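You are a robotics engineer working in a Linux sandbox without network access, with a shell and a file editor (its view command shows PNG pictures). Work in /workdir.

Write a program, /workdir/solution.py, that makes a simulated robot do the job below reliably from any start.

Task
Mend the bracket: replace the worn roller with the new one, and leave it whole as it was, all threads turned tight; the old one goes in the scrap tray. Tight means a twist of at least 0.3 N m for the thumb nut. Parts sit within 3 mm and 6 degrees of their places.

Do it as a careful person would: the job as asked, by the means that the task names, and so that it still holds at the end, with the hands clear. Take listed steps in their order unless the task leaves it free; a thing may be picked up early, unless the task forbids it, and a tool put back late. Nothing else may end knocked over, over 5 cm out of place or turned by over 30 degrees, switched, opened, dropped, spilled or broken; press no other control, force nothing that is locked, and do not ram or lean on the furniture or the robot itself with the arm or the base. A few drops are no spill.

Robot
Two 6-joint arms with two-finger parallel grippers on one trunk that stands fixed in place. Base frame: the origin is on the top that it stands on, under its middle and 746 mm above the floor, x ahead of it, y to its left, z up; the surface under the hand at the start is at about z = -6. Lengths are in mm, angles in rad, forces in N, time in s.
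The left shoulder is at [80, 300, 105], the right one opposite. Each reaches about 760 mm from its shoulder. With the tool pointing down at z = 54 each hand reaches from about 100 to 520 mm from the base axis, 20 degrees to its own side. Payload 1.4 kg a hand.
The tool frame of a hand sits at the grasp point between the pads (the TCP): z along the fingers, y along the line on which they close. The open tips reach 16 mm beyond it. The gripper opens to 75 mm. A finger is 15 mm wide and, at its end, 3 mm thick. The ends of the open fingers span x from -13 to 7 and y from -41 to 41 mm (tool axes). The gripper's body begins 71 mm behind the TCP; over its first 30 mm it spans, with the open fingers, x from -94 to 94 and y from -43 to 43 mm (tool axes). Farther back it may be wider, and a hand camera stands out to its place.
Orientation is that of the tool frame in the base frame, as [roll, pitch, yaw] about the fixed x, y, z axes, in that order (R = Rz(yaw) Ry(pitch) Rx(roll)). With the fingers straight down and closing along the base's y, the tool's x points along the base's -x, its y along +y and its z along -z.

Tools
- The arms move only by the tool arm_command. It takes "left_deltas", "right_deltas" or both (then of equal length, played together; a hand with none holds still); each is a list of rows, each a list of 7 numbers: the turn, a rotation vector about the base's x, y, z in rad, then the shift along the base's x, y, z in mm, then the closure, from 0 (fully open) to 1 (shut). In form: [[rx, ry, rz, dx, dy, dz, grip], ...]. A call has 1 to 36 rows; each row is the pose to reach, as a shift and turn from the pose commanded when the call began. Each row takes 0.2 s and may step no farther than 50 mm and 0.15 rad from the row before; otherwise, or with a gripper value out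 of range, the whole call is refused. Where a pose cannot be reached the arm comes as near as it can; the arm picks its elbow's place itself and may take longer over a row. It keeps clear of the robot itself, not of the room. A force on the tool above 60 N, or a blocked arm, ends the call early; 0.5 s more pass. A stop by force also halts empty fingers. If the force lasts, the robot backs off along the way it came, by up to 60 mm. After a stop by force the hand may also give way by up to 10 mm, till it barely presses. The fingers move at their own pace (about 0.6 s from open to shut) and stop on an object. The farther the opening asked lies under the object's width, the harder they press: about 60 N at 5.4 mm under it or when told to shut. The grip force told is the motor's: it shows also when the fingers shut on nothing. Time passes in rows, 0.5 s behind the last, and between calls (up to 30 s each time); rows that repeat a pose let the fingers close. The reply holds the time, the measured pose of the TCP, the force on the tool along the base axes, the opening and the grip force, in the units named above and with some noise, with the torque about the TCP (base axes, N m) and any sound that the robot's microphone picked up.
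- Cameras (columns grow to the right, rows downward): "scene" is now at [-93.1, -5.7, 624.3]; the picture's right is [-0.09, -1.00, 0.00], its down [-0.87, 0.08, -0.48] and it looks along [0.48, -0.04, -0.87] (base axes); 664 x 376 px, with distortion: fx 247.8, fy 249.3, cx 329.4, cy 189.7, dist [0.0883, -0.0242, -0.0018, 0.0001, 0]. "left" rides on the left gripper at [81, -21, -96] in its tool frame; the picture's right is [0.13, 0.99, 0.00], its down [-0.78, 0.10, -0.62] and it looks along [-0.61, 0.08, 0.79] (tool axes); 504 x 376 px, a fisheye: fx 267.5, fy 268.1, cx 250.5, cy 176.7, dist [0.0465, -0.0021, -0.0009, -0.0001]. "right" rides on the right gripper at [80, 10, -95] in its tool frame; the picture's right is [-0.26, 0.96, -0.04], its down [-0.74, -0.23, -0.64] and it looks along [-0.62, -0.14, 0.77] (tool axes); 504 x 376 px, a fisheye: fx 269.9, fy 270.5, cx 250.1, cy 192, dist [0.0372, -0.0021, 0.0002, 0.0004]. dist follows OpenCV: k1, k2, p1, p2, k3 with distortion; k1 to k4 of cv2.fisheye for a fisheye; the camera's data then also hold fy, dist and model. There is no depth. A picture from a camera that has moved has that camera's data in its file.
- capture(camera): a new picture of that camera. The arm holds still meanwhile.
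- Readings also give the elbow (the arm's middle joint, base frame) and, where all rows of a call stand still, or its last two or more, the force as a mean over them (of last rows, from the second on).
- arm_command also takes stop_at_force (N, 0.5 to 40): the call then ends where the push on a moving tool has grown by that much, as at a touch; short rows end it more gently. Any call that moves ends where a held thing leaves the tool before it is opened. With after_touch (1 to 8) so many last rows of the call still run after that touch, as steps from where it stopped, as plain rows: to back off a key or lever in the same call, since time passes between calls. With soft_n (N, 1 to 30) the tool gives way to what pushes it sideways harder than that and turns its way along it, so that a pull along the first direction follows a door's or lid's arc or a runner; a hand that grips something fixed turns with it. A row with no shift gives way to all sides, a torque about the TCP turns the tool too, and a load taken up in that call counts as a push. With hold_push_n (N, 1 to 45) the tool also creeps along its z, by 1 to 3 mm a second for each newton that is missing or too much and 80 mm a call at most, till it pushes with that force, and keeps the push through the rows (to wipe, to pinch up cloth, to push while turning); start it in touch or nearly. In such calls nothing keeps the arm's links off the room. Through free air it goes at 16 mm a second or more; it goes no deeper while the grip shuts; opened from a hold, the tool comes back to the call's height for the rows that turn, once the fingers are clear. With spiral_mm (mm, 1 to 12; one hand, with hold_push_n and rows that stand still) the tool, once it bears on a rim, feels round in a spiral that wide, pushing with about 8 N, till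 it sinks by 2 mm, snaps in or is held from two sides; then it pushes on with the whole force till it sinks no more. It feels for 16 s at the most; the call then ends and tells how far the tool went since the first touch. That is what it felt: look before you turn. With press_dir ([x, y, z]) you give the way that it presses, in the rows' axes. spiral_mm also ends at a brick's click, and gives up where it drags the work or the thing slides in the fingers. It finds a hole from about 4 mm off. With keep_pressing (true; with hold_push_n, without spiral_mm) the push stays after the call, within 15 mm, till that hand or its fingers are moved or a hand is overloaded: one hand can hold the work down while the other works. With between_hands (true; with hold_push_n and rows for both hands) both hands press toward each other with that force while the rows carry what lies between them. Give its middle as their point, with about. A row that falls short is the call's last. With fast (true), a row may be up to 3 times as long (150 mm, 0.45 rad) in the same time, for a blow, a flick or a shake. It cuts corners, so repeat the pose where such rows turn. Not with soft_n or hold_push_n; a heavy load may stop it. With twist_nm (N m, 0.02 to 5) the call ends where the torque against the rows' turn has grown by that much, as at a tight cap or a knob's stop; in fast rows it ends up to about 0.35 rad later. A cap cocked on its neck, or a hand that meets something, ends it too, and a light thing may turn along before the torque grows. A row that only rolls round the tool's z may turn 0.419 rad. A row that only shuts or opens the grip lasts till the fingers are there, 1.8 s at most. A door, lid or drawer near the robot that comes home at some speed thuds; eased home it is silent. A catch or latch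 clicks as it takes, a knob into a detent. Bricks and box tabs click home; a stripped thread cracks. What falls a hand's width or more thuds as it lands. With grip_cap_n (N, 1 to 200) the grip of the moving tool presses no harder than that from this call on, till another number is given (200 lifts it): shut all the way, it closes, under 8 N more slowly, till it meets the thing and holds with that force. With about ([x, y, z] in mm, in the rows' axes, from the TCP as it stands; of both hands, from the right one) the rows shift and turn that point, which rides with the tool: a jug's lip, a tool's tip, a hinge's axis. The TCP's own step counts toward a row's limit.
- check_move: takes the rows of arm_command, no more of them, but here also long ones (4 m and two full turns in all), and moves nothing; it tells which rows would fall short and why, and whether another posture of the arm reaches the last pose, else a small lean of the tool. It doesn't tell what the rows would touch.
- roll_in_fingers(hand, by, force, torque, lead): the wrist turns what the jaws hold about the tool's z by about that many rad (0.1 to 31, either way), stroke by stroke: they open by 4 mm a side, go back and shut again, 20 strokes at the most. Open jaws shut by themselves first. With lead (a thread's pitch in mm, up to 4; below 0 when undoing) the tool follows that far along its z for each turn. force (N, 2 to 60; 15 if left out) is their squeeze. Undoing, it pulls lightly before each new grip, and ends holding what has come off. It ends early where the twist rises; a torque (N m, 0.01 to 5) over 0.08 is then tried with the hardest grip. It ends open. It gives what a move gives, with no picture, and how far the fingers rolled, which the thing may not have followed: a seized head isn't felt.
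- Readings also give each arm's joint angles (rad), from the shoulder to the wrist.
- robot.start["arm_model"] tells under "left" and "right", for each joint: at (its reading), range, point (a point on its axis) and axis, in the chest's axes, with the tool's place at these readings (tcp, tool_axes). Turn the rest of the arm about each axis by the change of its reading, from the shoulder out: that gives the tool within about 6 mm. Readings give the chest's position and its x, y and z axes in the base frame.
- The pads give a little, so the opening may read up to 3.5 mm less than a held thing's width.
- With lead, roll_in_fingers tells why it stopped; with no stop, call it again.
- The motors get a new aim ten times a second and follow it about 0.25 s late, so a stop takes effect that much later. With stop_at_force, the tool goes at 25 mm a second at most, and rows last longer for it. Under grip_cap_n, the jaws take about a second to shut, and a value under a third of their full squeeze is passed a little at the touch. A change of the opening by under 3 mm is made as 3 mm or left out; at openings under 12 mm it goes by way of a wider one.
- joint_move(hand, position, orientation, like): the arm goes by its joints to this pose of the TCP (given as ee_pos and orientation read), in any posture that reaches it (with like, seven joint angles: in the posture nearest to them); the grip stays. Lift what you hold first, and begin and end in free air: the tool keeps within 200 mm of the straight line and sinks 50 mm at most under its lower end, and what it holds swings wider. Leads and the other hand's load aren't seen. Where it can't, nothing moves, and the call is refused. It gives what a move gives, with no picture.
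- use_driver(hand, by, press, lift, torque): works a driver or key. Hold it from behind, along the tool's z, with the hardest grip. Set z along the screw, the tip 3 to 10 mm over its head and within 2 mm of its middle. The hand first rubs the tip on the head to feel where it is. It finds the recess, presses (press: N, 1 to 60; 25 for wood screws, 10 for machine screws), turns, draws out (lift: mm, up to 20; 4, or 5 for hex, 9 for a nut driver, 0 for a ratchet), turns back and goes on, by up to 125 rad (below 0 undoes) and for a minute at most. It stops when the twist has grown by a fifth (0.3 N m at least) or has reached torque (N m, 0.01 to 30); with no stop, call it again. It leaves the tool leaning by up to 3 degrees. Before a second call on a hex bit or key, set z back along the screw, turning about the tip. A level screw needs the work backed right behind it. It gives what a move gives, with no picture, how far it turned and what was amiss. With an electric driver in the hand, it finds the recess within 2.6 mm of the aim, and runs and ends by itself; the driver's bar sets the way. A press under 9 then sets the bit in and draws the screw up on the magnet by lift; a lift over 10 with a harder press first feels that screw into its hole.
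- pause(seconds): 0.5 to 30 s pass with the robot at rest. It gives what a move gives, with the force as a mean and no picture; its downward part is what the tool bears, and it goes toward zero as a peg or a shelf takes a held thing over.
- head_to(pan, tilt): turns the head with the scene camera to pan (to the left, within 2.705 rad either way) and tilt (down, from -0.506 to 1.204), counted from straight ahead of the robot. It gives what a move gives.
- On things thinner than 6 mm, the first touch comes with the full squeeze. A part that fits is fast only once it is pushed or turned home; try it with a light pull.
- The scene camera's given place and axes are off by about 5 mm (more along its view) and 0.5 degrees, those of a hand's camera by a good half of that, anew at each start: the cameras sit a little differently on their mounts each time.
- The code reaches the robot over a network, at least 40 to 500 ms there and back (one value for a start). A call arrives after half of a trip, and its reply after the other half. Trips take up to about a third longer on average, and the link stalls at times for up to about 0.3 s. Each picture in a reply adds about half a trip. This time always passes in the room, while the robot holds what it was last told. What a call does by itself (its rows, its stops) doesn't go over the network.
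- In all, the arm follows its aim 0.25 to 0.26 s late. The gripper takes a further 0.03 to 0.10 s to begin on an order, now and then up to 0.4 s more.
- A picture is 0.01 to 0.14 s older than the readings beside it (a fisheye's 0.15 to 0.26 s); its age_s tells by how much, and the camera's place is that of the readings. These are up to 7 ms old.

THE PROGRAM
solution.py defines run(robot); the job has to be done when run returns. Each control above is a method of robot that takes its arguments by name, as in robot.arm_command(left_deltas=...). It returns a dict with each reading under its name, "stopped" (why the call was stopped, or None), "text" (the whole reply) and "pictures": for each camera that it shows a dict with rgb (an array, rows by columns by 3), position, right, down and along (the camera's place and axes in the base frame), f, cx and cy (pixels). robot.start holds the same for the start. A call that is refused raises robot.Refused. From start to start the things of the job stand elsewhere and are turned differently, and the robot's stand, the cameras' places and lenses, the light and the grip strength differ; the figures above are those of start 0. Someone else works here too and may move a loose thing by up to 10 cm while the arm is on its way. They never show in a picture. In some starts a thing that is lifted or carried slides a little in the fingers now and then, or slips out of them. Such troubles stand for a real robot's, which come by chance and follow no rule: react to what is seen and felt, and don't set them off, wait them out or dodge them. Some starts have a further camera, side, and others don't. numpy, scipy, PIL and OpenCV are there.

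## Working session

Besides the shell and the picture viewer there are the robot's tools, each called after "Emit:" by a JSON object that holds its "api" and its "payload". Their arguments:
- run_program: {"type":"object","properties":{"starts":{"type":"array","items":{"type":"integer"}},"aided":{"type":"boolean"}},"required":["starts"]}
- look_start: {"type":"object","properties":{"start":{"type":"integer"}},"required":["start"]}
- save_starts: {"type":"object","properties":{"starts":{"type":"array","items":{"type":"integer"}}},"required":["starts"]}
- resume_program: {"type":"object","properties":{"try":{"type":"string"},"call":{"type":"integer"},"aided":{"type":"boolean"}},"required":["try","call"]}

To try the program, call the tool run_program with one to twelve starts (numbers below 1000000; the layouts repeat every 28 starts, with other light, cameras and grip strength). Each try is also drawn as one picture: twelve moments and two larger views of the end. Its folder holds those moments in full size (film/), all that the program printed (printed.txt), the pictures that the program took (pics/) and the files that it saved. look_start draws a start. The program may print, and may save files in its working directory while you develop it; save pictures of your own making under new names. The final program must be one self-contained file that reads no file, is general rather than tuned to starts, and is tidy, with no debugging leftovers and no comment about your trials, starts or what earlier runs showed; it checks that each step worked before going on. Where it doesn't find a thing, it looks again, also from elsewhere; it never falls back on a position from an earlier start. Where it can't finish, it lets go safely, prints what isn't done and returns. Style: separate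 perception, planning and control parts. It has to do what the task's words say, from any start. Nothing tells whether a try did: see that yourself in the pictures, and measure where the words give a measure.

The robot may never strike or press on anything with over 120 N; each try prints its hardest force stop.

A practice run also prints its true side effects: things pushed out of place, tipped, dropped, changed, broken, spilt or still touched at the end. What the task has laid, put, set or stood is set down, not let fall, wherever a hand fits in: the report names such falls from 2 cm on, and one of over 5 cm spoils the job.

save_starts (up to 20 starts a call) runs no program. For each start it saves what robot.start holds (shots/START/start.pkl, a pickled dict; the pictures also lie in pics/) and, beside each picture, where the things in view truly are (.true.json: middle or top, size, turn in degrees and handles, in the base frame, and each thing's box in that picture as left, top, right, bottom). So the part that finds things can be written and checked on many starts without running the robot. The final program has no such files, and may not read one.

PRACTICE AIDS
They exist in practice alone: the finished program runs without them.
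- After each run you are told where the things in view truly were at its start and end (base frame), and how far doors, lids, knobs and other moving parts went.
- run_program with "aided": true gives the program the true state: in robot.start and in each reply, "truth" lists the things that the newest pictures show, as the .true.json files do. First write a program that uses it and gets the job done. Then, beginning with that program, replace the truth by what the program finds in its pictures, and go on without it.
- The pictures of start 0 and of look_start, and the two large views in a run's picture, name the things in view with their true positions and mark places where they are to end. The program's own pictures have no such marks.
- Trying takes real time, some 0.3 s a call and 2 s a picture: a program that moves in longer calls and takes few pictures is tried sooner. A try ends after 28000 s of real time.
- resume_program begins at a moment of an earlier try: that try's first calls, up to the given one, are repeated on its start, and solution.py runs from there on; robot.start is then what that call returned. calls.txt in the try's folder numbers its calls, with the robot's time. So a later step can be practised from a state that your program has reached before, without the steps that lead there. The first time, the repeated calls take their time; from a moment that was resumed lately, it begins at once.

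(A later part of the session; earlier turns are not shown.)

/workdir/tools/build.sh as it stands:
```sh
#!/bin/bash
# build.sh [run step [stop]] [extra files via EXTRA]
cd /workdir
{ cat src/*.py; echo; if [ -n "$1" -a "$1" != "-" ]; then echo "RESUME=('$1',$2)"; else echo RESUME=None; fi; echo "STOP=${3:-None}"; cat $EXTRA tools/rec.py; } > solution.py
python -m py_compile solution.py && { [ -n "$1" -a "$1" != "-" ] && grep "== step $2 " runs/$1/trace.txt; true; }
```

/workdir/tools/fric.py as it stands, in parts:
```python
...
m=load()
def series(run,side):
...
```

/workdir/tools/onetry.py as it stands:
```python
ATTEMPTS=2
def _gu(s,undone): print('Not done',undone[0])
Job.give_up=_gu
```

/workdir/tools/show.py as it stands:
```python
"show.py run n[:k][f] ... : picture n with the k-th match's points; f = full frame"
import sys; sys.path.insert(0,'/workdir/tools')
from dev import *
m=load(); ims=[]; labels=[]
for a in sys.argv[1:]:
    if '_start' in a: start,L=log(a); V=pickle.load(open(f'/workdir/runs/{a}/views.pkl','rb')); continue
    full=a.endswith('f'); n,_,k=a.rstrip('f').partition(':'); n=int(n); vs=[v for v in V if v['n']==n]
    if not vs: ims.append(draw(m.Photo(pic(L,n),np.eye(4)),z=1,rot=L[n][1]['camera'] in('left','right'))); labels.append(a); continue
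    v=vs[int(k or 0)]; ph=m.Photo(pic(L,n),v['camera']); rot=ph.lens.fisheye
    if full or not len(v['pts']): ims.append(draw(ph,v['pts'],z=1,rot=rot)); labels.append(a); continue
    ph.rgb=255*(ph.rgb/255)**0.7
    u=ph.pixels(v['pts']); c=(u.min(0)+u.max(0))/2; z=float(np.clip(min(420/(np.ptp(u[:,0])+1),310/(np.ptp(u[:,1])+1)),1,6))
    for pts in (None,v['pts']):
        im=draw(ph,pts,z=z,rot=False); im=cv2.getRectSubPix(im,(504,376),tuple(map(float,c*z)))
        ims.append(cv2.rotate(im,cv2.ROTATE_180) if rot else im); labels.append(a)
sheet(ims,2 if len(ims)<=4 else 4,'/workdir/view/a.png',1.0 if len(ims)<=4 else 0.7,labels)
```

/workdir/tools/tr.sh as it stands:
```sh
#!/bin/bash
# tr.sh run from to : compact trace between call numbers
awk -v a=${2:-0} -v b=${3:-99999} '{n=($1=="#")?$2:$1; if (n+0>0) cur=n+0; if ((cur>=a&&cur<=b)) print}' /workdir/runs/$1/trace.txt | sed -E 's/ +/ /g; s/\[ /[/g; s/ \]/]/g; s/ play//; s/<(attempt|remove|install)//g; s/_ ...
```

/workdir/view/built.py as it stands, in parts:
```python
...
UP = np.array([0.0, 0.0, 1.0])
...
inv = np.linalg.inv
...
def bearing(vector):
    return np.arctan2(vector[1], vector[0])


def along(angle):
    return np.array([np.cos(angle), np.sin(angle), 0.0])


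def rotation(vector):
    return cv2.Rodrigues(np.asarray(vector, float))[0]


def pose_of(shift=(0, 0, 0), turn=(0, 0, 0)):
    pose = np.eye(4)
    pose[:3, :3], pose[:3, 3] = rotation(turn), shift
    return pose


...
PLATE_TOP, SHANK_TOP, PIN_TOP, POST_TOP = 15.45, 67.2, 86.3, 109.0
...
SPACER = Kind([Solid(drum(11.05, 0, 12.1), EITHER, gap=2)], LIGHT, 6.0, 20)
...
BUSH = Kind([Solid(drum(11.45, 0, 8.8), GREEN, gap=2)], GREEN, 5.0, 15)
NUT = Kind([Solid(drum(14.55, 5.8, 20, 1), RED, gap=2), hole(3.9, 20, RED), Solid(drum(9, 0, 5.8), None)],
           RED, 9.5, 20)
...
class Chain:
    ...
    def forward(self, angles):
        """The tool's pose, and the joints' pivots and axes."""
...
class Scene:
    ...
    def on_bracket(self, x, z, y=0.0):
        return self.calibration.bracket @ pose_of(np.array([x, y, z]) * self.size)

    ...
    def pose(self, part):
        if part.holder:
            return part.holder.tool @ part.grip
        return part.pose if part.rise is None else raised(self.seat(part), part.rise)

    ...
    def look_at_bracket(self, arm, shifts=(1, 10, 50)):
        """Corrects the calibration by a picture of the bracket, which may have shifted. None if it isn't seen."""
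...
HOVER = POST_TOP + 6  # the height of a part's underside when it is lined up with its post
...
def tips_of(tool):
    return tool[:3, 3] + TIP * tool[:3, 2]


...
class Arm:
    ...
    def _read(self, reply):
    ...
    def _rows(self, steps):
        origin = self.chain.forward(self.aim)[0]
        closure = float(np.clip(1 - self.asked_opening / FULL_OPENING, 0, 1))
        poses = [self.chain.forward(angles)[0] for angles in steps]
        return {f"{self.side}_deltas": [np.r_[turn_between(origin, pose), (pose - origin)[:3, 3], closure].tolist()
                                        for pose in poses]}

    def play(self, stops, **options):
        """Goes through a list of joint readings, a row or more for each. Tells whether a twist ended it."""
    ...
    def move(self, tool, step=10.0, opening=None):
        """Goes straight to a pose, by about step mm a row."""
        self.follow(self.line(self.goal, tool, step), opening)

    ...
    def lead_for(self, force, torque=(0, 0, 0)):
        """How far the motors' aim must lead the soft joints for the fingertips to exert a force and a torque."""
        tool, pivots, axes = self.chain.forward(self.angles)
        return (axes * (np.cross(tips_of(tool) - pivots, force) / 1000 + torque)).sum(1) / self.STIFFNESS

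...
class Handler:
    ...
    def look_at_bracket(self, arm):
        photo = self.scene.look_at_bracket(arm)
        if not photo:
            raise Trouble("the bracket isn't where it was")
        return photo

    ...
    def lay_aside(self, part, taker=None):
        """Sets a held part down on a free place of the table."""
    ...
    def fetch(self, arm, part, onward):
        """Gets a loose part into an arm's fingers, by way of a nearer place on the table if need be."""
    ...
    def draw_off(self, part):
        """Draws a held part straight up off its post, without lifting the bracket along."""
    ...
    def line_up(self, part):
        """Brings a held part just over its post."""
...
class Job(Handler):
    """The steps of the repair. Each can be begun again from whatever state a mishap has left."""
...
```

View /workdir/view/a.png

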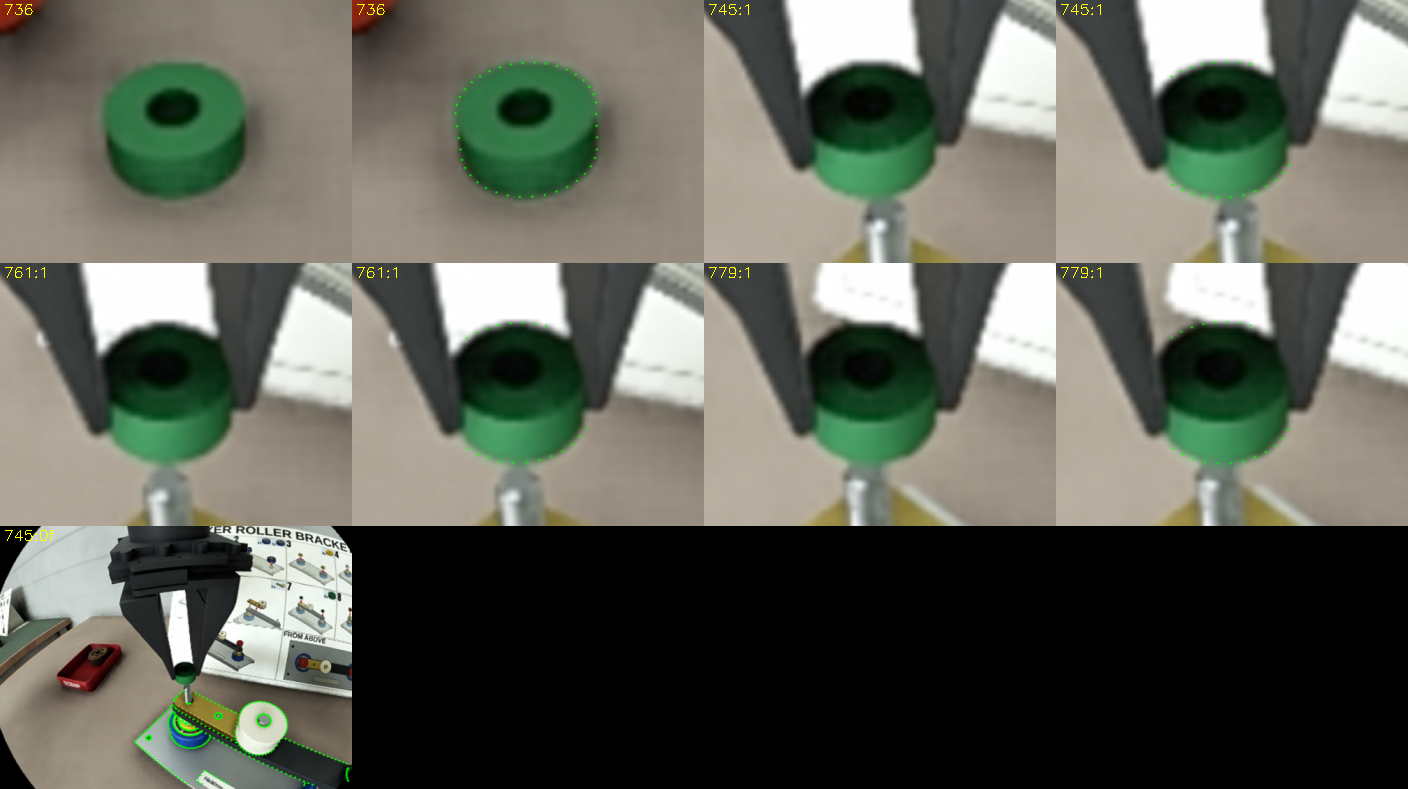

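```bash
cd /workdir && cat > /tmp/x.py <<'E'

def _exp(s,_):
    arm, scene = s.worker, s.scene
    rng = np.random.default_rng(1)
    for kind, edge in ((SPACER, SHANK_TOP), (BUSH, POST_TOP), (NUT, POST_TOP)):
        part = scene.parts[kind, s.post]
        s.fetch(arm, part, scene.on_bracket(part.post, HOVER))
        s.line_up(part); arm.trim[:]=0; arm.trim[2]=1
        spin=inv(scene.on_bracket(part.post,POST_TOP+3))@arm.goal
        aim=lambda h: scene.on_bracket(part.post,h)@spin
        def xy(): return ((inv(scene.on_bracket(part.post,edge))@scene.pose(part))[:3,3]).round(1)
        for trial in range(12):
          try:
            method = 'ABC'[trial % 3]
            if method=='A': offset = along(rng.uniform(0, 6.28)) * 1.8
            arm.move(aim(edge+5),5); b0=scene.on_bracket(part.post,0)[:2,3]; s.look_at_bracket(arm); sh=scene.on_bracket(part.post,0)[:2,3]-b0
            arm.move(pose_of(offset)@aim(edge+4),5); o=f'X {kind is NUT and "nut" or part.name} {method} (shift {sh.round(1)}) {xy()}'; t0=scene.robot.t
            if method=='A':
                r=scene.robot.arm_command(**arm._rows([arm.aim]*2),hold_push_n=3,spiral_mm=3); arm._read(r); o+=f' -> {xy()} F {arm.force} stopped {r["stopped"]}'
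                r=scene.robot.arm_command(**{arm.side+'_deltas':[[0,0,0,0,0,z,1] for z in (-2,-4,-6,-8,-10,-12,-14)]},stop_at_force=0.5); arm._read(r); print('  reset',r['stopped'])
                arm.aim=arm.angles; arm.goal=arm.tool; arm.other._read(r); arm.other.aim=arm.other.angles
            else:
                arm.move(pose_of(offset)@aim(edge),2); base=arm.aim; fz=2.5 if method=='B' else 5
                arm.play([base+arm.lead_for(-UP*f) for f in np.linspace(0,fz,4)]); o+=f' {xy()}'
                for f in (1,1.7,2.4,3):
                    if xy()[2]<-2.5: break
                    arm.play([base+arm.lead_for(-UP*fz+along(a)*f) for a in np.arange(16)*np.pi/4]+[base+arm.lead_for(-UP*fz)]); o+=f' w{xy()}'
            print(o,'t',round(scene.robot.t-t0))
          except Trouble as e: print('X',e)
        s.draw_off(part); s.lay_aside(part)
    raise SystemExit
Job.install=_exp
E
EXTRA="tools/onetry.py /tmp/x.py" tools/build.sh 016_start48 11
```

```text
== step 11 fit the spacer call 609 t 1100.4 size 0.9347 bracket [ 417.1  -151.58 -106.92]
```

Emit:
{"api": "resume_program", "payload": {"try": "016_start48", "call": 609}}

```text
start 48: the program ran to its end; ended at 1796 s after 328 calls; force stops 0; side effects: none; picture: runs/017_start48/film.png
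truly, at the start (base frame, mm): bracket plate middle [416.0, -154.0, 50.0], turned -109.0 degrees; new roller middle [493.0, -460.0, 10.0], turned 112.0 degrees; roller middle [388.0, -237.0, 33.0], turned -109.0 degrees; nylon spacer middle [444.0, -70.0, 57.0], turned -109.0 degrees; axle brace middle [416.0, -154.0, 72.0], turned -109.0 degrees; idler arm middle [432.0, -108.0, 89.0], turned -109.0 degrees; damping bush middle [444.0, -70.0, 85.0], turned -109.0 degrees; damping bush middle [388.0, -237.0, 85.0], turned -109.0 degrees; retaining ring middle [444.0, -70.0, 48.0], turned -109.0 degrees; retaining ring middle [388.0, -237.0, 48.0], turned -109.0 degrees; thumb nut middle [444.0, -70.0, 98.0], turned -109.0 degrees; thumb nut middle [388.0, -237.0, 100.0], turned 154.0 degrees; worn roller middle [444.0, -70.0, 33.0], turned -109.0 degrees; scrap top [519.0, 198.0, 3.0], turned -82.0 degrees; scrap tray middle [519.0, 198.0, 14.0], turned -82.0 degrees; leaflet middle [679.0, -181.0, 136.0], turned -90.0 degrees
truly, at the end (base frame, mm): bracket plate middle [401.0, -161.0, 50.0], turned -102.0 degrees; new roller middle [419.0, -74.0, 33.0], turned 169.0 degrees; roller middle [384.0, -247.0, 33.0], turned -102.0 degrees; nylon spacer middle [277.0, -259.0, 5.0], turned -133.0 degrees; nylon spacer middle [384.0, -247.0, 57.0], turned -102.0 degrees; axle brace middle [327.0, -439.0, 8.0], turned -165.0 degrees; idler arm middle [263.0, -374.0, 15.0], turned -154.0 degrees; damping bush middle [245.0, -315.0, 3.0], turned -178.0 degrees; damping bush middle [351.0, -378.0, 3.0], turned -157.0 degrees; retaining ring middle [419.0, -74.0, 48.0], turned -167.0 degrees; retaining ring middle [383.0, -247.0, 48.0], turned -102.0 degrees; thumb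 nut middle [278.0, -211.0, 8.0], turned -61.0 degrees; thumb nut middle [350.0, -331.0, 8.0], turned -118.0 degrees; worn roller middle [552.0, 200.0, 15.0], turned 3.0 degrees; scrap top [519.0, 198.0, 3.0], turned -82.0 degrees; scrap tray middle [519.0, 198.0, 14.0], turned -82.0 degrees
X nut C (shift [-0.4  0.3]) [-0.9 -0.7 -0.6] [-0.  -0.4 -4.7] t 3
X nut A (shift [-0.3 -0.2]) [-2.9  3.7  6.4] -> [-4.8  3.1 -0.7] F [-0.8 -0.9  3.6] stopped None t 19
X nut B (shift [-0.1  0.2]) [-0.1  1.1  3.7] [-0.6  2.2 -1.2] w[ 0.5 -1.3 -4.5] t 7
X nut C (shift [-0.8 -0.6]) [-0.9  0.8 -0.4] [-0.6  1.  -1.1] w[-1.5  0.  -1.1] w[-1.5  0.3 -1.4] w[ 0.2 -0.5 -4.9] t 16
X nut A (shift [ 0.3 -0.8]) [2.1 0.8 1.3] -> [ 0.7  1.4 -5.6] F [-1.1  1.5  4.9] stopped None t 19
X nut B (shift [ 0.4 -0.5]) [0.7 1.5 2.4] [ 0.8  0.6 -4.9] t 3
X nut C (shift [-0.1  0.3]) [-0.2 -0.2  2.7] [ 1.2 -0.6 -5.2] t 3
X nut A (shift [-0.8  0.3]) [ 0.2 -2.1  2.1] -> [-0.6 -1.6 -5.4] F [1.4 0.5 6. ] stopped None t 19
X nut B (shift [-0.5  0.4]) [-2.1  0.   2.8] [-1.8  0.4 -1.1] w[ 0.2 -1.2 -5.4] t 7
X nut C (shift [0. 0.]) [-0.1  0.8  0.6] [-2.2  0.4 -1.5] w[-1.3  1.1 -1.4] w[-1.  -0.3 -1.2] w[-0.6 -1.5 -5.4] t 16
['== step 11 fit the spacer call 609 t 0 size 0.9347 bracket [']
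real 874 cpu 12
```

```bash
cd /workdir && R=$(ls runs | tail -1); grep -E "^X|#|CRASH" runs/$R/trace.txt | sed -E 's/ +/ /g; s/\[ /[/g; s/ \]/]/g' | cut -c1-260
```

```text
 # 634 arm_command ['the right tool went since the first touch: [-0.3, -0.5, -10.6]', 'stopped in row 2 (right hand): it sank and bears again, or is held from two sides; the commanded pose is now the measured one']
 # 635 arm_command ["stopped in row 2 (right hand): the force on the tool changed by as much as was asked; the commanded pose now lies on the row's line, as far along as the tool got"]
X spacer A (shift [0.2 -0.3]) [0.5 -0.9 3.6] -> [-0.6 0.1 -10.7] F [0.4 0.6 0.3] stopped stopped in row 2 (right hand): it sank and bears again, or is held from two sides; the commanded pose is now the measured one t 4
X spacer B (shift [0. -0.2]) [0.7 -0.4 3.3] [-0.3 -1.1 0.5] w[-0.8 0.1 -7.1] t 7
X spacer C (shift [-0.1 -0.1]) [-0.8 -0.8 3.7] [0.3 -1.8 -0.3] w[0.1 -2. -0.4] w[-0.8 -1.3 -11.3] t 11
 # 652 arm_command ['the right tool went since the first touch: [0.0, 0.2, -0.2]']
 # 653 arm_command ["stopped in row 2 (right hand): the force on the tool changed by as much as was asked; the commanded pose now lies on the row's line, as far along as the tool got"]
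X spacer A (shift [-0.4 -0.]) [-1. 2.4 4.2] -> [-3.5 2.2 -0.2] F [-2.2 -1.9 4.6] stopped None t 19
X spacer B (shift [0.4 -0.7]) [-1.4 1.7 2.6] [-2.7 1.9 -0.3] w[-0.1 0.4 -9.1] t 7
X spacer C (shift [-0.9 0.4]) [-2. 1.7 2.4] [-0.8 0.5 -11.7] t 3
 # 668 arm_command ['the right tool went since the first touch: [0.1, 0.0, -0.2]']
 # 669 arm_command ["stopped in row 1 (right hand): the force on the tool changed by as much as was asked; the commanded pose now lies on the row's line, as far along as the tool got"]
X spacer A (shift [-0.2 0.4]) [-4.3 1.3 3.8] -> [-2.8 3.1 -1.3] F [-5.4 -3.7 3.4] stopped None t 19
X spacer B (shift [0.7 -0.9]) [-4. 1.3 3.6] [-3.6 1.2 -0.7] w[-3.5 0.9 -0.5] w[-1.3 -0.1 -7.7] t 11
X spacer C (shift [-1. 0.5]) [-4. 2.4 4.5] [-3.1 2.6 -1.1] w[-4.2 1.3 -1.4] w[-3.7 1.2 -1.] w[-0.6 -0.7 -12.6] t 16
 # 688 arm_command ['the right tool went since the first touch: [0.2, 0.2, -0.3]']
 # 689 arm_command ["stopped in row 2 (right hand): the force on the tool changed by as much as was asked; the commanded pose now lies on the row's line, as far along as the tool got"]
X spacer A (shift [-0.6 -0.2]) [-1.7 1.8 1.2] -> [-3.5 2.7 -1.3] F [-0.7 -1.1 6.1] stopped None t 19
X spacer B (shift [0.3 0.]) [-1.9 2.5 2.9] [-2.2 3. -0.9] w[-0.3 1. -7.6] t 7
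X spacer C (shift [-0.6 0.4]) [-0.7 2.8 0.3] [-0.5 1. -12.2] t 3
 # 745 arm_command ['the right tool went since the first touch: [20.8, 13.5, -60.2]']
 # 746 arm_command ["stopped in row 2 (right hand): the force on the tool changed by as much as was asked; the commanded pose now lies on the row's line, as far along as the tool got"]
X bush A (shift [-0.4 0.5]) [-6.2 -0.9 10.] -> [-27.8 18.2 -61.4] F [-0.2 -0.4 0.7] stopped None t 15
X bush B (shift [-2.3 -1.8]) [-2.2 0.4 2.9] [-2.6 -0.3 2.7] w[-5.4 1.5 -0.3] w[-4.6 1.4 -5.4] t 11
X bush C (shift [-2.4 0.3]) [-2.9 -0.7 3.3] [-2.5 -0.6 1.8] w[-3. 0.8 0.6] w[-4.9 2. -7.1] t 11
 # 764 arm_command ['the right tool went since the first touch: [3.3, 1.9, -8.3]', 'stopped in row 2 (right hand): it sank and bears again, or is held from two sides; the commanded pose is now the measured one']
 # 765 arm_command ["stopped in row 2 (right hand): the force on the tool changed by as much as was asked; the commanded pose now lies on the row's line, as far along as the tool got"]
X bush A (shift [-0.8 -0.2]) [-2.2 -0.1 2.7] -> [-5.2 3.1 -5.9] F [0.6 0.9 0.1] stopped stopped in row 2 (right hand): it sank and bears again, or is held from two sides; the commanded pose is now the measured one t 6
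X bush B (shift [0.2 0.4]) [-0.4 -1.5 3.7] [-0.9 -2.1 2.7] w[-0.1 -0.9 3.] w[-3.1 2.6 -4.8] t 11
X bush C (shift [-0.8 -0.3]) [-0.4 -1.7 2.8] [-0.6 -2.1 2.] w[-0.6 -1.9 2.] w[0.8 -4. -0.1] w[0.2 -4.4 0.2] w[-2.5 -4. -9.] t 20
 # 785 arm_command ['the right tool went since the first touch: [0.2, 0.5, -1.2]']
 # 786 arm_command ["stopped in row 2 (right hand): the force on the tool changed by as much as was asked; the commanded pose now lies on the row's line, as far along as the tool got"]
X bush A (shift [-5.3 -0.9]) [0.6 -0.6 2.9] -> [-3.2 0.2 -2.2] F [-1.7 -0.9 3.5] stopped None t 19
X bush B (shift [-0.4 1.5]) [2.9 -3. 5.1] [2.9 -3. 0.3] w[2.8 -3. 0.3] w[2.8 -2.8 -0.2] w[-1.8 1.7 -4.2] t 16
X bush C (shift [-1.2 -0.2]) [1.1 -1.5 0.5] [1.5 -1.4 -0.6] w[1.2 -1.2 -0.5] w[0.5 -1.5 -0.4] w[1.3 -1.2 -8.9] t 16
 # 806 arm_command ['the right tool went since the first touch: [0.1, 0.4, -0.4]']
 # 807 arm_command ["stopped in row 2 (right hand): the force on the tool changed by as much as was asked; the commanded pose now lies on the row's line, as far along as the tool got"]
X bush A (shift [-5.5 -2.8]) [1.4 -4.6 1.8] -> [0. -4.3 -0.6] F [0. -1. 4.4] stopped None t 19
X bush B (shift [1.7 -0.3]) [-0.9 -3.3 4.5] [-0.9 -3. -0.7] w[-2.3 -3.2 -1.] w[-2.9 -0.1 -6.9] t 11
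X bush C (shift [-1. -0.5]) [-0.6 -1.5 2.3] [-1. -2.3 -1.1] w[-1.6 -2.1 -1.] w[-2.2 -2.1 -1.3] w[-2.8 -1.9 -9.4] t 16
 # 825 check_move ["right hand would fall short: row 2 (row 2: the arm would meet the robot's body; short by 12.0 mm and 0.0 rad; no clear posture reaches the last pose from here; it does with the tool turned by [-0.244, 0.035, -0.07] rad about the b"]
 # 858 arm_command ['the right tool went since the first touch: [2.1, 0.7, -4.5]']
 # 859 arm_command ["stopped in row 2 (right hand): the force on the tool changed by as much as was asked; the commanded pose now lies on the row's line, as far along as the tool got"]
X nut A (shift [-0.4 0.3]) [0.5 -2. 0.6] -> [0. 0.8 -4.9] F [-2.1 -0.6 3.] stopped None t 19
X nut B (shift [-0. -0.1]) [-1.3 0.3 1.5] [-1. 1.3 -0.8] w[0.1 -1.2 -4.5] t 7
X nut C (shift [-0.4 0.3]) [-0.9 -0.7 -0.6] [-0. -0.4 -4.7] t 3
 # 874 arm_command ['the right tool went since the first touch: [0.0, -0.1, 0.1]']
 # 875 arm_command ["stopped in row 1 (right hand): the force on the tool changed by as much as was asked; the commanded pose now lies on the row's line, as far along as the tool got"]
X nut A (shift [-0.3 -0.2]) [-2.9 3.7 6.4] -> [-4.8 3.1 -0.7] F [-0.8 -0.9 3.6] stopped None t 19
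X nut B (shift [-0.1 0.2]) [-0.1 1.1 3.7] [-0.6 2.2 -1.2] w[0.5 -1.3 -4.5] t 7
X nut C (shift [-0.8 -0.6]) [-0.9 0.8 -0.4] [-0.6 1. -1.1] w[-1.5 0. -1.1] w[-1.5 0.3 -1.4] w[0.2 -0.5 -4.9] t 16
 # 893 arm_command ['the right tool went since the first touch: [0.0, 0.5, -3.7]']
 # 894 arm_command ["stopped in row 2 (right hand): the force on the tool changed by as much as was asked; the commanded pose now lies on the row's line, as far along as the tool got"]
X nut A (shift [0.3 -0.8]) [2.1 0.8 1.3] -> [0.7 1.4 -5.6] F [-1.1 1.5 4.9] stopped None t 19
X nut B (shift [0.4 -0.5]) [0.7 1.5 2.4] [0.8 0.6 -4.9] t 3
X nut C (shift [-0.1 0.3]) [-0.2 -0.2 2.7] [1.2 -0.6 -5.2] t 3
 # 908 arm_command ['the right tool went since the first touch: [-0.1, 0.0, -0.5]']
 # 909 arm_command ["stopped in row 2 (right hand): the force on the tool changed by as much as was asked; the commanded pose now lies on the row's line, as far along as the tool got"]
X nut A (shift [-0.8 0.3]) [0.2 -2.1 2.1] -> [-0.6 -1.6 -5.4] F [1.4 0.5 6.] stopped None t 19
X nut B (shift [-0.5 0.4]) [-2.1 0. 2.8] [-1.8 0.4 -1.1] w[0.2 -1.2 -5.4] t 7
X nut C (shift [0. 0.]) [-0.1 0.8 0.6] [-2.2 0.4 -1.5] w[-1.3 1.1 -1.4] w[-1. -0.3 -1.2] w[-0.6 -1.5 -5.4] t 16
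```

```bash
cd /workdir && for r in 51 37; do n=$(grep "left the tool" runs/016_start$r/trace.txt | head -1 | awk '{print $2}'); echo == $r $n; W=210 tools/tr.sh 016_start$r $((n-5)) $((n+8)) | grep -v "fit<spot.*q=0.[0-4]"; done; grep -h "heard" runs/016_start*/trace.txt | sed 's/.*heard/heard/' | cut -c1-100 | sed -E 's/[0-9.]+//g' | sort | uniq -c
```

```text
== 51 372
 367 [move<reach_down_to<take_off] l tips [-71.3 -0.1 122.2] F [-0.6 -0.4 0.8] Tz 0.03 o 40.1
 368 [move<reach_down_to<take_off] l tips [-72.1 -0.8 83.] F [0.6 -1.2 0.7] Tz 0.02 o 40.1
 369 [settle<reach_down_to<take_off] l tips [-70.7 -0.9 83.] F [-0.2 -0.3 -0.2] Tz 0.01 o 40.1
 370 [settle<reach_down_to<take_off] l tips [-70.5 0.5 85.4] F [-0.6 0.4 -0.6] Tz 0.03 o 40.1
 371 [shut<grip<take_off] l tips [-70.4 0.8 87.5] F [-1.4 0.6 0.5] Tz -0.02 o 23.9
 # 372 arm_command ['stopped in row 3 (left hand): the held thing left the tool; the commanded pose is now the measured one']
 373 [open<let_go<play] l tips [-69.1 1.5 94.8] F [-0.6 1.7 -0.5] Tz 0.01 o 37.6
While trying to take off the idler arm: the idler arm slipped out of the fingers
 374 [move<travel<hover] l tips [-67.2 2.7 132.6] F [-0.1 -0.3 0.2] Tz 0.02 o 37.6
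 375 [travel<hover<look_at_post] l tips [-69.3 0.3 135.6] F [0.6 0.1 0.2] Tz 0.03 o 74.5
 376 match [bracket] n=204 q=0.93 [-1.1 0.8 0.1 0.1 0. 0.2]
 376 match [height_over_seat<look_at_post] n=118 q=0.87 [-0. -2.1 -0. 0.9 -0.2 -1.2]
 377 [travel<hover<reach_down_to] l tips [-69.9 -0.5 125.7] F [0. 0.3 -0.1] Tz 0.02 o 40.1
 378 match [bracket] n=277 q=0.72 [0.1 0.1 -0.1 0.1 0. -0.1]
 379 [move<reach_down_to<take_off] l tips [-69.8 -0.5 124.9] F [0.2 0.4 0.2] Tz -0.01 o 40.1
 380 [settle<reach_down_to<take_off] l tips [-70.4 -0.7 119.5] F [-3.8 0.6 -1.6] Tz 0.02 o 40.1
== 37 634
 629 match [fit<spot] n=88 q=0.88 [0.1 0.2 -0.1 -0. 0. 0.]
 629 spot axle brace True [240.1 -234.7 -0.1]
 630 [move<pick_up<fetch] r tips [130.3 -165.9 18.9] F [0.1 -0.4 -0.7] Tz 0.01 o 45.2
 631 [move<pick_up<fetch] r tips [130. -165. 5.6] F [0.4 -0.5 0.6] Tz 0.01 o 45.2
 632 [shut<grip<pick_up] r tips [129.8 -165.5 4.9] F [-0.1 -0.2 1.4] Tz -0.01 o 29.0
 633 [move<pick_up<fetch] r tips [130.4 -165.7 22.1] F [-0.9 -0.6 -1.5] Tz 0.01 o 29.0 part [205.1 -223.3 17.4 54.5 -107.4 16.8]
 # 634 arm_command ['stopped in row 22 (right hand): the held thing left the tool; the commanded pose is now the measured one']
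 635 [open<let_go<play] r tips [41.6 -35.5 135.] F [-0.3 -0.1 0.5] Tz -0.01 o 41.2
While trying to fit the axle brace: the axle brace slipped out of the fingers
 636 [travel<hover<look_at_post] r tips [0.9 -0.2 132.] F [1.4 0. 0.7] Tz 0.01 o 75.1
 637 match [bracket] n=215 q=0.97 [-1.6 0.2 0.2 0.1 0.1 0.1]
 637 match [height_over_seat<look_at_post] n=85 q=0.22 [0.1 -1.1 21.7 0.1 0.1 0.3]
 638 match [fit<spot] n=57 q=0.53 [38. 38.1 0.2 0. -0. 1.1]
 638 match [fit<spot] n=78 q=0.52 [3.3 -35.1 0.1 -0. 0. -1.9]
 638 match [fit<spot] n=18 q=1.00 [0. 2.4 -0. 0. 0. 8.]
 638 match [fit<spot] n=39 q=0.72 [-30.5 -6.6 -0.1 -0. -0. 6.4]
 638 match [fit<spot] n=16 q=0.64 [-0. 9.3 -0. -0. -0. -5.]
 638 match [fit<spot] n=16 q=0.64 [0. -9.3 -0. 0. 0. -5.1]
 638 spot axle brace True [708.9 -64. -0.1]
 639 [travel<go_to_rest<make_way] r tips [202. -130.7 170.] F [0.5 -0.2 -0.3] Tz 0.01 o 75.1
While trying to fit the axle brace: the axle brace is out of reach
While trying to fit the axle brace: the axle brace is out of reach
While trying to fit the axle brace: the axle brace is out of reach
Not done: fit the axle brace; fit the idler arm; fit the bush; fit the bush; fit the thumb nut; fit the thumb nut; take the hands clear
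== step 13 lay down what is held call 639 t 1060.5 size 0.9977 bracket [378.51 -77.55 -79.81]
== step 14 lay down what is held call 639 t 1060.5 size 0.9977 bracket [378.51 -77.55 -79.81]
== step 15 take the hands clear call 639 t 1060.5 size 0.9977 bracket [378.51 -77.55 -79.81]
      5 heard: pop']
      5 heard: snap']
```

```bash
cd /workdir && for r in 30 49 50 48 37 51; do echo -n "$r: "; grep -E "match \[.*gauge|== step" runs/016_start$r/trace.txt | sed -E 's/== step (-?[0-9]+).*/|\1/; s/.* q=([0-9.]+) \[(.*)\]/\1 \2/' | awk '/^\|/{s=$0;next}{ if ($1<0.8||$2*$2+$4*$4>3||$6*$6>4) printf "%s q%s(%s,%s,p%s) ",s,$1,$2,$4,$6}'; echo; done
```

```text
30: |0 q0.91(0.4,-2.3,p0.9) |8 q0.65(-0.2,0.4,p1.3) |10 q0.94(0.4,-2.8,p-0.8) |12 q0.95(-1.8,-0.6,p0.2) |14 q0.96(1.5,-0.8,p-2.7) |14 q0.96(0.4,-0.5,p-2.6) 
49: |14 q1.00(0.3,-0.3,p-2.1) |15 q0.95(1.5,-0.9,p-1.4) |15 q0.90(0.9,-0.9,p-2.1) 
50: |1 q0.93(1.4,1.9,p-0.3) |7 q1.00(1.7,-0.7,p0.1) |12 q0.98(-2.3,-1.3,p0.) |14 q0.79(1.3,-0.6,p-1.5) |15 q0.91(1.5,-1.2,p-2.4) |15 q0.95(0.9,-1.1,p-2.4) |15 q0.91(1.1,-1.4,p-1.8) |15 q0.91(0.8,-1.1,p-2.7) |15 q0.86(0.5,-0.6,p-2.4) 
48: |0 q0.90(0.1,3.,p-0.2) |5 q0.97(2.7,2.3,p-0.2) |12 q0.94(-2.7,-1.4,p-0.2) |12 q0.91(-2.7,-0.9,p0.) |15 q1.00(2.3,-1.2,p-1.2) |15 q1.00(1.5,-1.2,p-1.4) |15 q1.00(0.4,0.1,p-3.2) |15 q0.95(0.7,-0.4,p-2.1) |15 q1.00(-1.2,2.1,p-3.2) |16 q1.00(0.6,-0.4,p-2.2) 
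37: 
51: |0 q0.98(0.4,1.9,p-0.9) |1 q0.88(0.3,2.5,p-0.) 
```

```bash
cd /workdir && n=$(grep -B3 "didn't stay" runs/016_start51/trace.txt | head -1 | awk '{print $1}'); W=200 tools/tr.sh 016_start51 $((n-9)) $((n+4)) | grep -v "fit<spot.*q=0.[0-3]" | head -24; python tools/show.py 016_start37 637f 638f 016_start51 ${n}f $((n-5))f
```

```text
 416 [move<set_down<lay_aside] l tips [-217.8 -266.1 10.6] F [0.3 -0.2 -2.3] Tz 0.02 o 28.6 part [-141. -322. 8.3 -294.8 -210.5 4.]
 417 [settle<set_down<lay_aside] l tips [-219.2 -265.6 8.9] F [0.1 -0.6 -2.9] Tz 0.0 o 28.6 part [-142.2 -321.4 7.2 -296.3 -210.3 1.6]
 418 [settle<set_down<lay_aside] l tips [-223.4 -261.2 12.4] F [-0.8 -0.6 -2.4] Tz -0.01 o 28.6 part [-146.4 -316.9 10. -300.6 -205.9 5.8]
 419 [settle<set_down<lay_aside] l tips [-223.1 -260.9 12.4] F [0.4 -0.1 -2.5] Tz 0.0 o 28.6 part [-146.2 -316.8 9.9 -300.2 -205.5 6.]
 420 [settle<set_down<lay_aside] l tips [-222.2 -262.2 12.4] F [0.7 0.8 -1.7] Tz 0.01 o 28.6 part [-145.3 -318. 9.8 -299.2 -206.8 6.]
 421 [move<set_down<lay_aside] l tips [-224.4 -260.1 3.9] F [1.1 -0.4 -0.3] Tz 0.01 o 28.6 part [-147.4 -315.8 0. -301.6 -204.8 -1.2]
 422 [move<set_down<lay_aside] l tips [-223.5 -259.5 4.1] F [-0.8 1.2 -1.8] Tz -0.01 o 28.6 part [-146.6 -315.2 0.2 -300.7 -204.1 -1.]
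 423 [open<let_go<release] l tips [-224.4 -260. 5.1] F [0.1 0.7 -0.4] Tz 0.01 o 41.8
 424 [move<set_down<lay_aside] l tips [-224.9 -260.1 50.5] F [0.1 -0.4 -0.6] Tz 0.04 o 41.8
 425 match [fit<spot] n=92 q=0.60 [-0. -0.9 0.2 0. 0. -0.2]
 425 match [fit<spot] n=90 q=0.59 [-52.7 7.7 1.1 0. 0. -1.8]
 425 match [fit<spot] n=113 q=0.47 [20.4 -6.5 1.6 -0. -0. -1.9]
 425 match [fit<spot] n=64 q=0.53 [5. 1.1 0.1 -0. -0. 1.]
 425 match [fit<spot] n=90 q=0.41 [-4.1 -0.9 0.1 0. 0. 0.9]
 425 spot axle brace False 
While trying to take off the axle brace: the axle brace didn't stay where it was put
 426 [move<travel<hover] l tips [-224.3 -259.3 137.3] F [-0.2 -0.1 -0.5] Tz -0.01 o 41.8
 427 [travel<hover<look_at_post] l tips [-0.7 -0.1 139.3] F [-0.1 -0.6 -0.5] Tz -0.02 o 74.7
 428 match [bracket] n=222 q=0.98 [-0.3 1. -0.1 0. 0. -0.2]
 428 match [height_over_seat<look_at_post] n=90 q=0.12 [0. -0.9 -2.9 0. 0. -0.5]
 429 match [fit<spot] n=70 q=0.44 [12.7 2.3 0.1 0. 0. -1.]
 429 match [fit<spot] n=91 q=0.46 [-60.2 -6.8 0.6 -0. 0. 3.9]
 429 match [fit<spot] n=60 q=0.66 [-15.3 -42.9 0.2 0. 0. 9.]
 429 match [fit<spot] n=94 q=0.40 [16.9 6.9 0.1 -0. 0. -0.6]Traceback (most recent call last):
  File "/workdir/tools/show.py", line 8, in <module>
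    if not vs: ims.append(draw(m.Photo(pic(L,n),np.eye(4)),z=1,rot=L[n][1]['camera'] in('left','right'))); labels.append(a); continue
                                       ~~~^^^^^
  File "/workdir/tools/dev.py", line 27, in pic
    p=dict(list(L[n][2]['pictures'].values())[0]); p['rgb']=cv2.imdecode(p['rgb'],1); return p
           ~~~~~~~~~~~~~~~~~~~~~~~~~~~~~~~~~~^^^
IndexError: list index out of range
```

View /workdir/view/a.png

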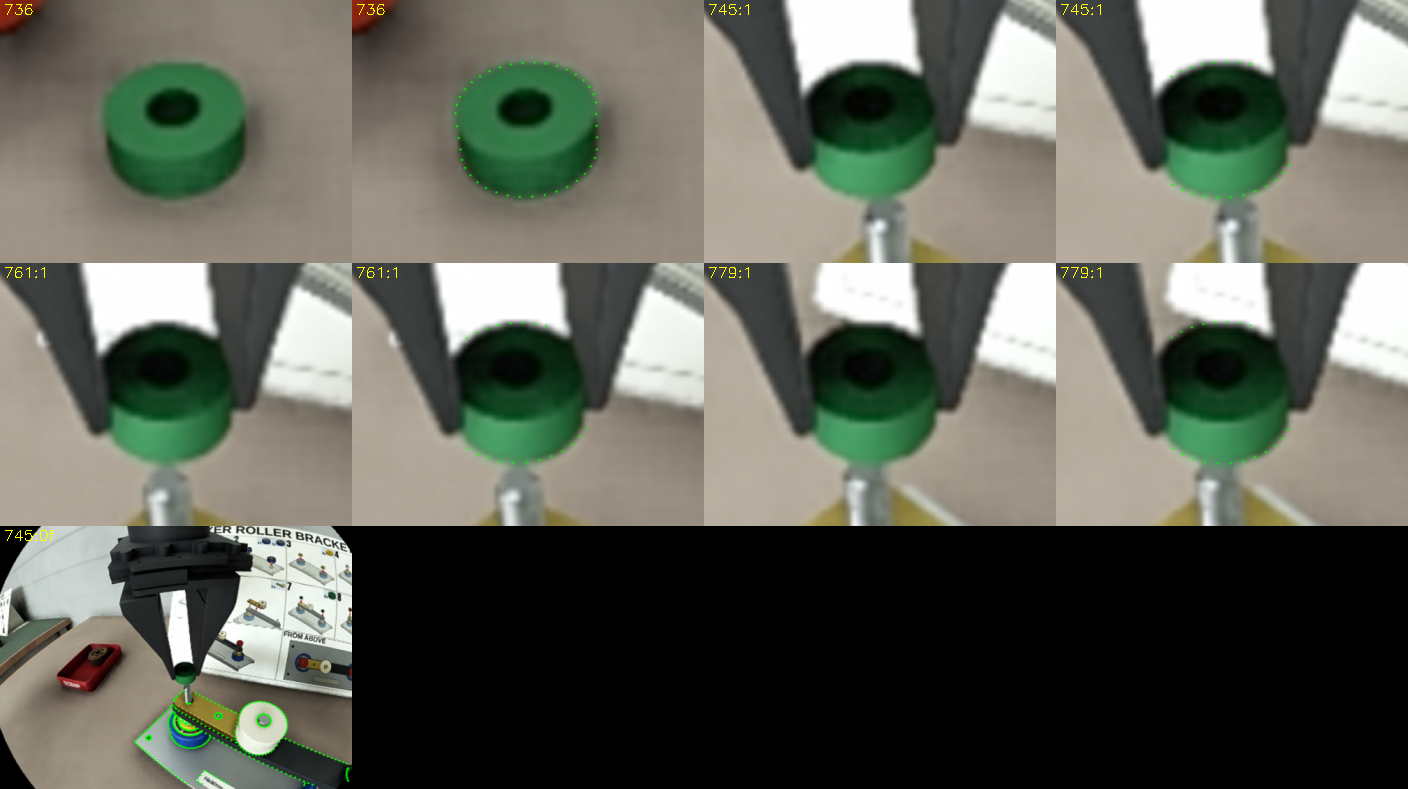

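```bash
cd /workdir && python tools/show.py 016_start37 637f 638f 016_start51 425f 415f; W=220 tools/tr.sh 016_start51 408 416;  W=220 tools/tr.sh 016_start51 381 388
```

```text
 408 [move<draw_off<take_off] l tips [-0.5 -0.5 95.9] F [-0.4 1.5 -3.1] Tz -0.04 o 28.6 part [-95.1 -0.1 92. 94.9 -1. 91.7]
 409 [move<draw_off<take_off] l tips [-0.2 -0.3 107.8] F [-0.6 0.6 -2.2] Tz 0.01 o 28.6 part [-94.8 -0.1 104. 95.2 -0.7 103.7]
 410 [move<draw_off<take_off] l tips [-0.7 -1.2 120.] F [-2. 1.1 -3.6] Tz -0.03 o 28.6 part [-95.3 -0.9 116.3 94.7 -1.6 115.8]
 412 [travel<lay_aside] l tips [-219. -264.9 136.8] F [0.6 0.6 -1.8] Tz -0.02 o 28.6 part [-142.4 -320.5 134.7 -296.2 -209. 130.9]
 414 [move<set_down<lay_aside] l tips [-217.7 -266.4 20.8] F [0.1 0.1 -1.3] Tz 0.01 o 28.6 part [-141. -321.9 18.5 -295. -210.6 15.1]
 415 match [gauge<set_down] n=67 q=0.92 [-0.3 0.2 -0.5 -0. 0.2 0.]
 415 gauge True l tips [-217.6 -266.2 21.] F [0.1 0.1 -1.3] Tz 0.01 o 28.6 part [-140.7 -322.1 18.5 -294.7 -210.8 14.6]
 416 [move<set_down<lay_aside] l tips [-217.8 -266.1 10.6] F [0.3 -0.2 -2.3] Tz 0.02 o 28.6 part [-141. -322. 8.3 -294.8 -210.5 4.]
 381 [move<reach_down_to<take_off] l tips [-70.9 0.2 83.3] F [2.4 -0.7 1.2] Tz 0.02 o 40.1
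 382 [settle<reach_down_to<take_off] l tips [-68.9 -0.4 82.7] F [1.8 -0.9 0.3] Tz -0.03 o 40.1
 383 [settle<reach_down_to<take_off] l tips [-70.3 -0.2 83.3] F [-0.7 0.4 -0.5] Tz 0.01 o 40.1
 384 [shut<grip<take_off] l tips [-70.7 -0.6 85.6] F [-4.3 0.4 0.7] Tz 0.01 o 24.5
 385 [move<draw_off<take_off] l tips [-70. -0.2 100.9] F [-0.6 0.1 -1.1] Tz 0.01 o 24.5 part [-94.3 -0.2 94.3 -57.3 -0.3 94.3]
 386 [move<draw_off<take_off] l tips [-70. 0.2 117.4] F [-1.2 0.2 -0.1] Tz -0.01 o 24.5 part [-94.3 0.2 110.7 -57.3 0.1 110.8]
 387 [move<draw_off<take_off] l tips [-71.1 0.1 130.4] F [-0.2 0.1 -1.3] Tz -0.01 o 24.5 part [-95.4 0.2 123.8 -58.4 0.2 123.8]
```

View /workdir/view/a.png

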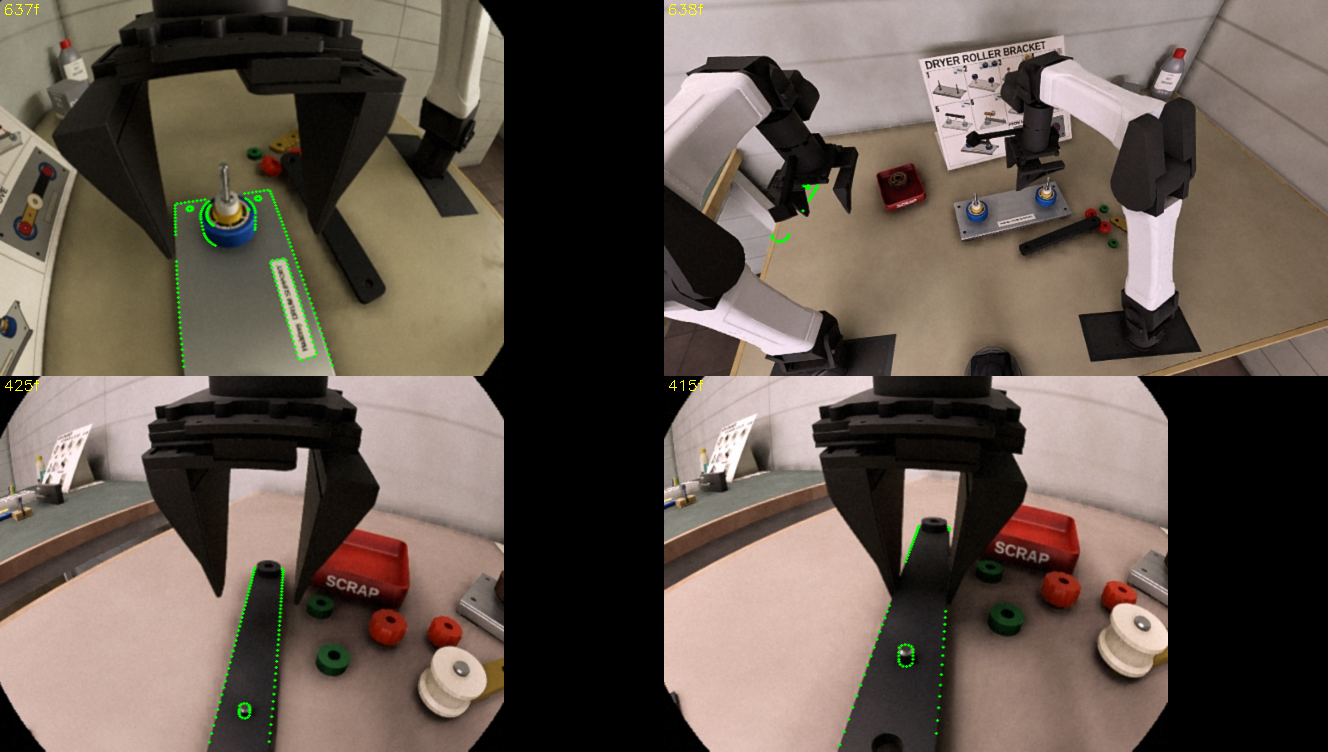

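```bash
cd /workdir/tools && python - <<'E'
from fric import *
for run,side in [('016_start48','right'),('016_start49','right'),('016_start30','right'),('016_start50','right'),('016_start37','right'),('016_start51','left')]:
    arm,S=series(run,side)
    T=lambda q:m.tips_of(arm.chain.forward(q)[0])
    def rad(v,q): return m.rotation(-m.UP*m.bearing(T(q)-arm.foot))@v
    def st(v): v=np.array(v); return f'n{len(v)} mean {v.mean(0).round(1)} sd {v.std(0).round(1)}'
    print(run)
    for name,f in (('travel empty',lambda t:t.startswith('travel<hover') and '+' not in t),('travel load',lambda t:t.startswith('travel<hover') and '+' in t),('down',lambda t:t.startswith('move<reach')),('settle',lambda t:t.startswith('settle<line')),('table',lambda t:t.startswith('travel<pick'))):
        print('  err',name,st([rad(T(s['after'])-T(s['qs'][-1]),s['after']) for s in S if f(s['tag'])] or [[0,0,0]]),end=';')
    print()
    print('  shut',st([rad(T(s['after'])-T(s['before']),s['after']) for s in S if s['tag'].startswith('shut')]),'open',st([rad(T(s['after'])-T(s['before']),s['after']) for s in S if s['tag'].startswith('open<press')] or [[0,0,0]]))
E
```

```text
016_start48
  err travel empty n15 mean [0.9 1.2 0.6] sd [0.5 1.  1.6];  err travel load n10 mean [ 0.9  1.5 -0.3] sd [0.9 1.2 1.5];  err down n18 mean [ 0.7  1.1 -0.7] sd [0.6 1.  1.5];  err settle n42 mean [ 0.9  1.7 -1.4] sd [0.7 0.8 1.8];  err table n8 mean [0.2 1.7 0.8] sd [0.7 0.8 1.1];
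  shut n49 mean [-0.2 -0.2 -0.3] sd [0.6 0.6 1.2] open n2 mean [0.8 0.2 3.6] sd [0.2 0.3 0.4]
016_start49
  err travel empty n18 mean [ 0.5  1.1 -0. ] sd [2.1 1.3 1.1];  err travel load n14 mean [ 1.5  1.1 -0.5] sd [2.2 1.2 1.7];  err down n18 mean [-0.2  1.4 -0.4] sd [0.5 1.2 1.3];  err settle n57 mean [ 1.   1.8 -1.8] sd [1.5 1.1 1.9];  err table n9 mean [-0.5  0.7  1.6] sd [0.8 0.7 0.8];
  shut n61 mean [0.2 0.  0.3] sd [0.5 0.7 1. ] open n2 mean [-0.5 -0.2  1.3] sd [0.1 0.3 1.3]
016_start30
  err travel empty n18 mean [-0.8 -0.4  0.1] sd [1.2 1.  0.9];  err travel load n12 mean [-0.5 -0.3 -1.1] sd [1.2 1.2 1.2];  err down n18 mean [-0.6 -0.3  0.5] sd [0.9 0.8 0.8];  err settle n49 mean [-1.  -0.4 -1.1] sd [1.2 1.1 1.4];  err table n9 mean [ 0.6 -1.3  1.2] sd [1.3 1.1 1.3];
  shut n65 mean [ 0.  -0.1 -0.1] sd [0.7 0.4 0.6] open n2 mean [ 0.2 -0.2  1.3] sd [0.2 0.1 0.7]
016_start50
  err travel empty n18 mean [-0.4  0.4  0.3] sd [0.6 0.7 1.2];  err travel load n17 mean [-0.6  0.5  0.7] sd [0.7 1.  0.9];  err down n18 mean [-0.1  0.4  0.7] sd [0.5 0.7 0.9];  err settle n50 mean [-1.2  1.2 -0.9] sd [1.  1.2 1.6];  err table n10 mean [-0.6  0.4  0.7] sd [0.7 0.4 1.9];
  shut n72 mean [-0.3 -0.2  0.1] sd [0.6 0.5 0.8] open n2 mean [0.8 0.9 0.4] sd [0.2 0.3 0.6]
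016_start37
  err travel empty n13 mean [-0.9 -0.5  0.5] sd [0.6 0.9 1.5];  err travel load n3 mean [-1.4 -0.8 -1.3] sd [0.3 0.2 1.6];  err down n18 mean [-0.8 -0.5 -0.5] sd [0.6 0.9 1.4];  err settle n13 mean [-1.2 -0.8 -0.4] sd [0.3 0.5 0.9];  err table n4 mean [ 0.  -0.6  0.6] sd [0.2 0.1 0.3];
  shut n44 mean [-0.3 -0.2  0.1] sd [0.7 0.5 1.1] open n2 mean [-0.5  0.7 -1.6] sd [0.1 0.4 0.3]
016_start51
  err travel empty n9 mean [-0.5  0.9  1.2] sd [0.4 0.9 0.9];  err travel load n1 mean [0. 0. 0.] sd [0. 0. 0.];  err down n14 mean [-0.7  1.1 -0.3] sd [0.4 0.7 1.6];  err settle n1 mean [0. 0. 0.] sd [0. 0. 0.];  err table n1 mean [0. 0. 0.] sd [0. 0. 0.];
  shut n39 mean [ 0.2 -0.2 -0. ] sd [0.5 0.4 1.1] open n1 mean [0. 0. 0.] sd [0. 0. 0.]
```

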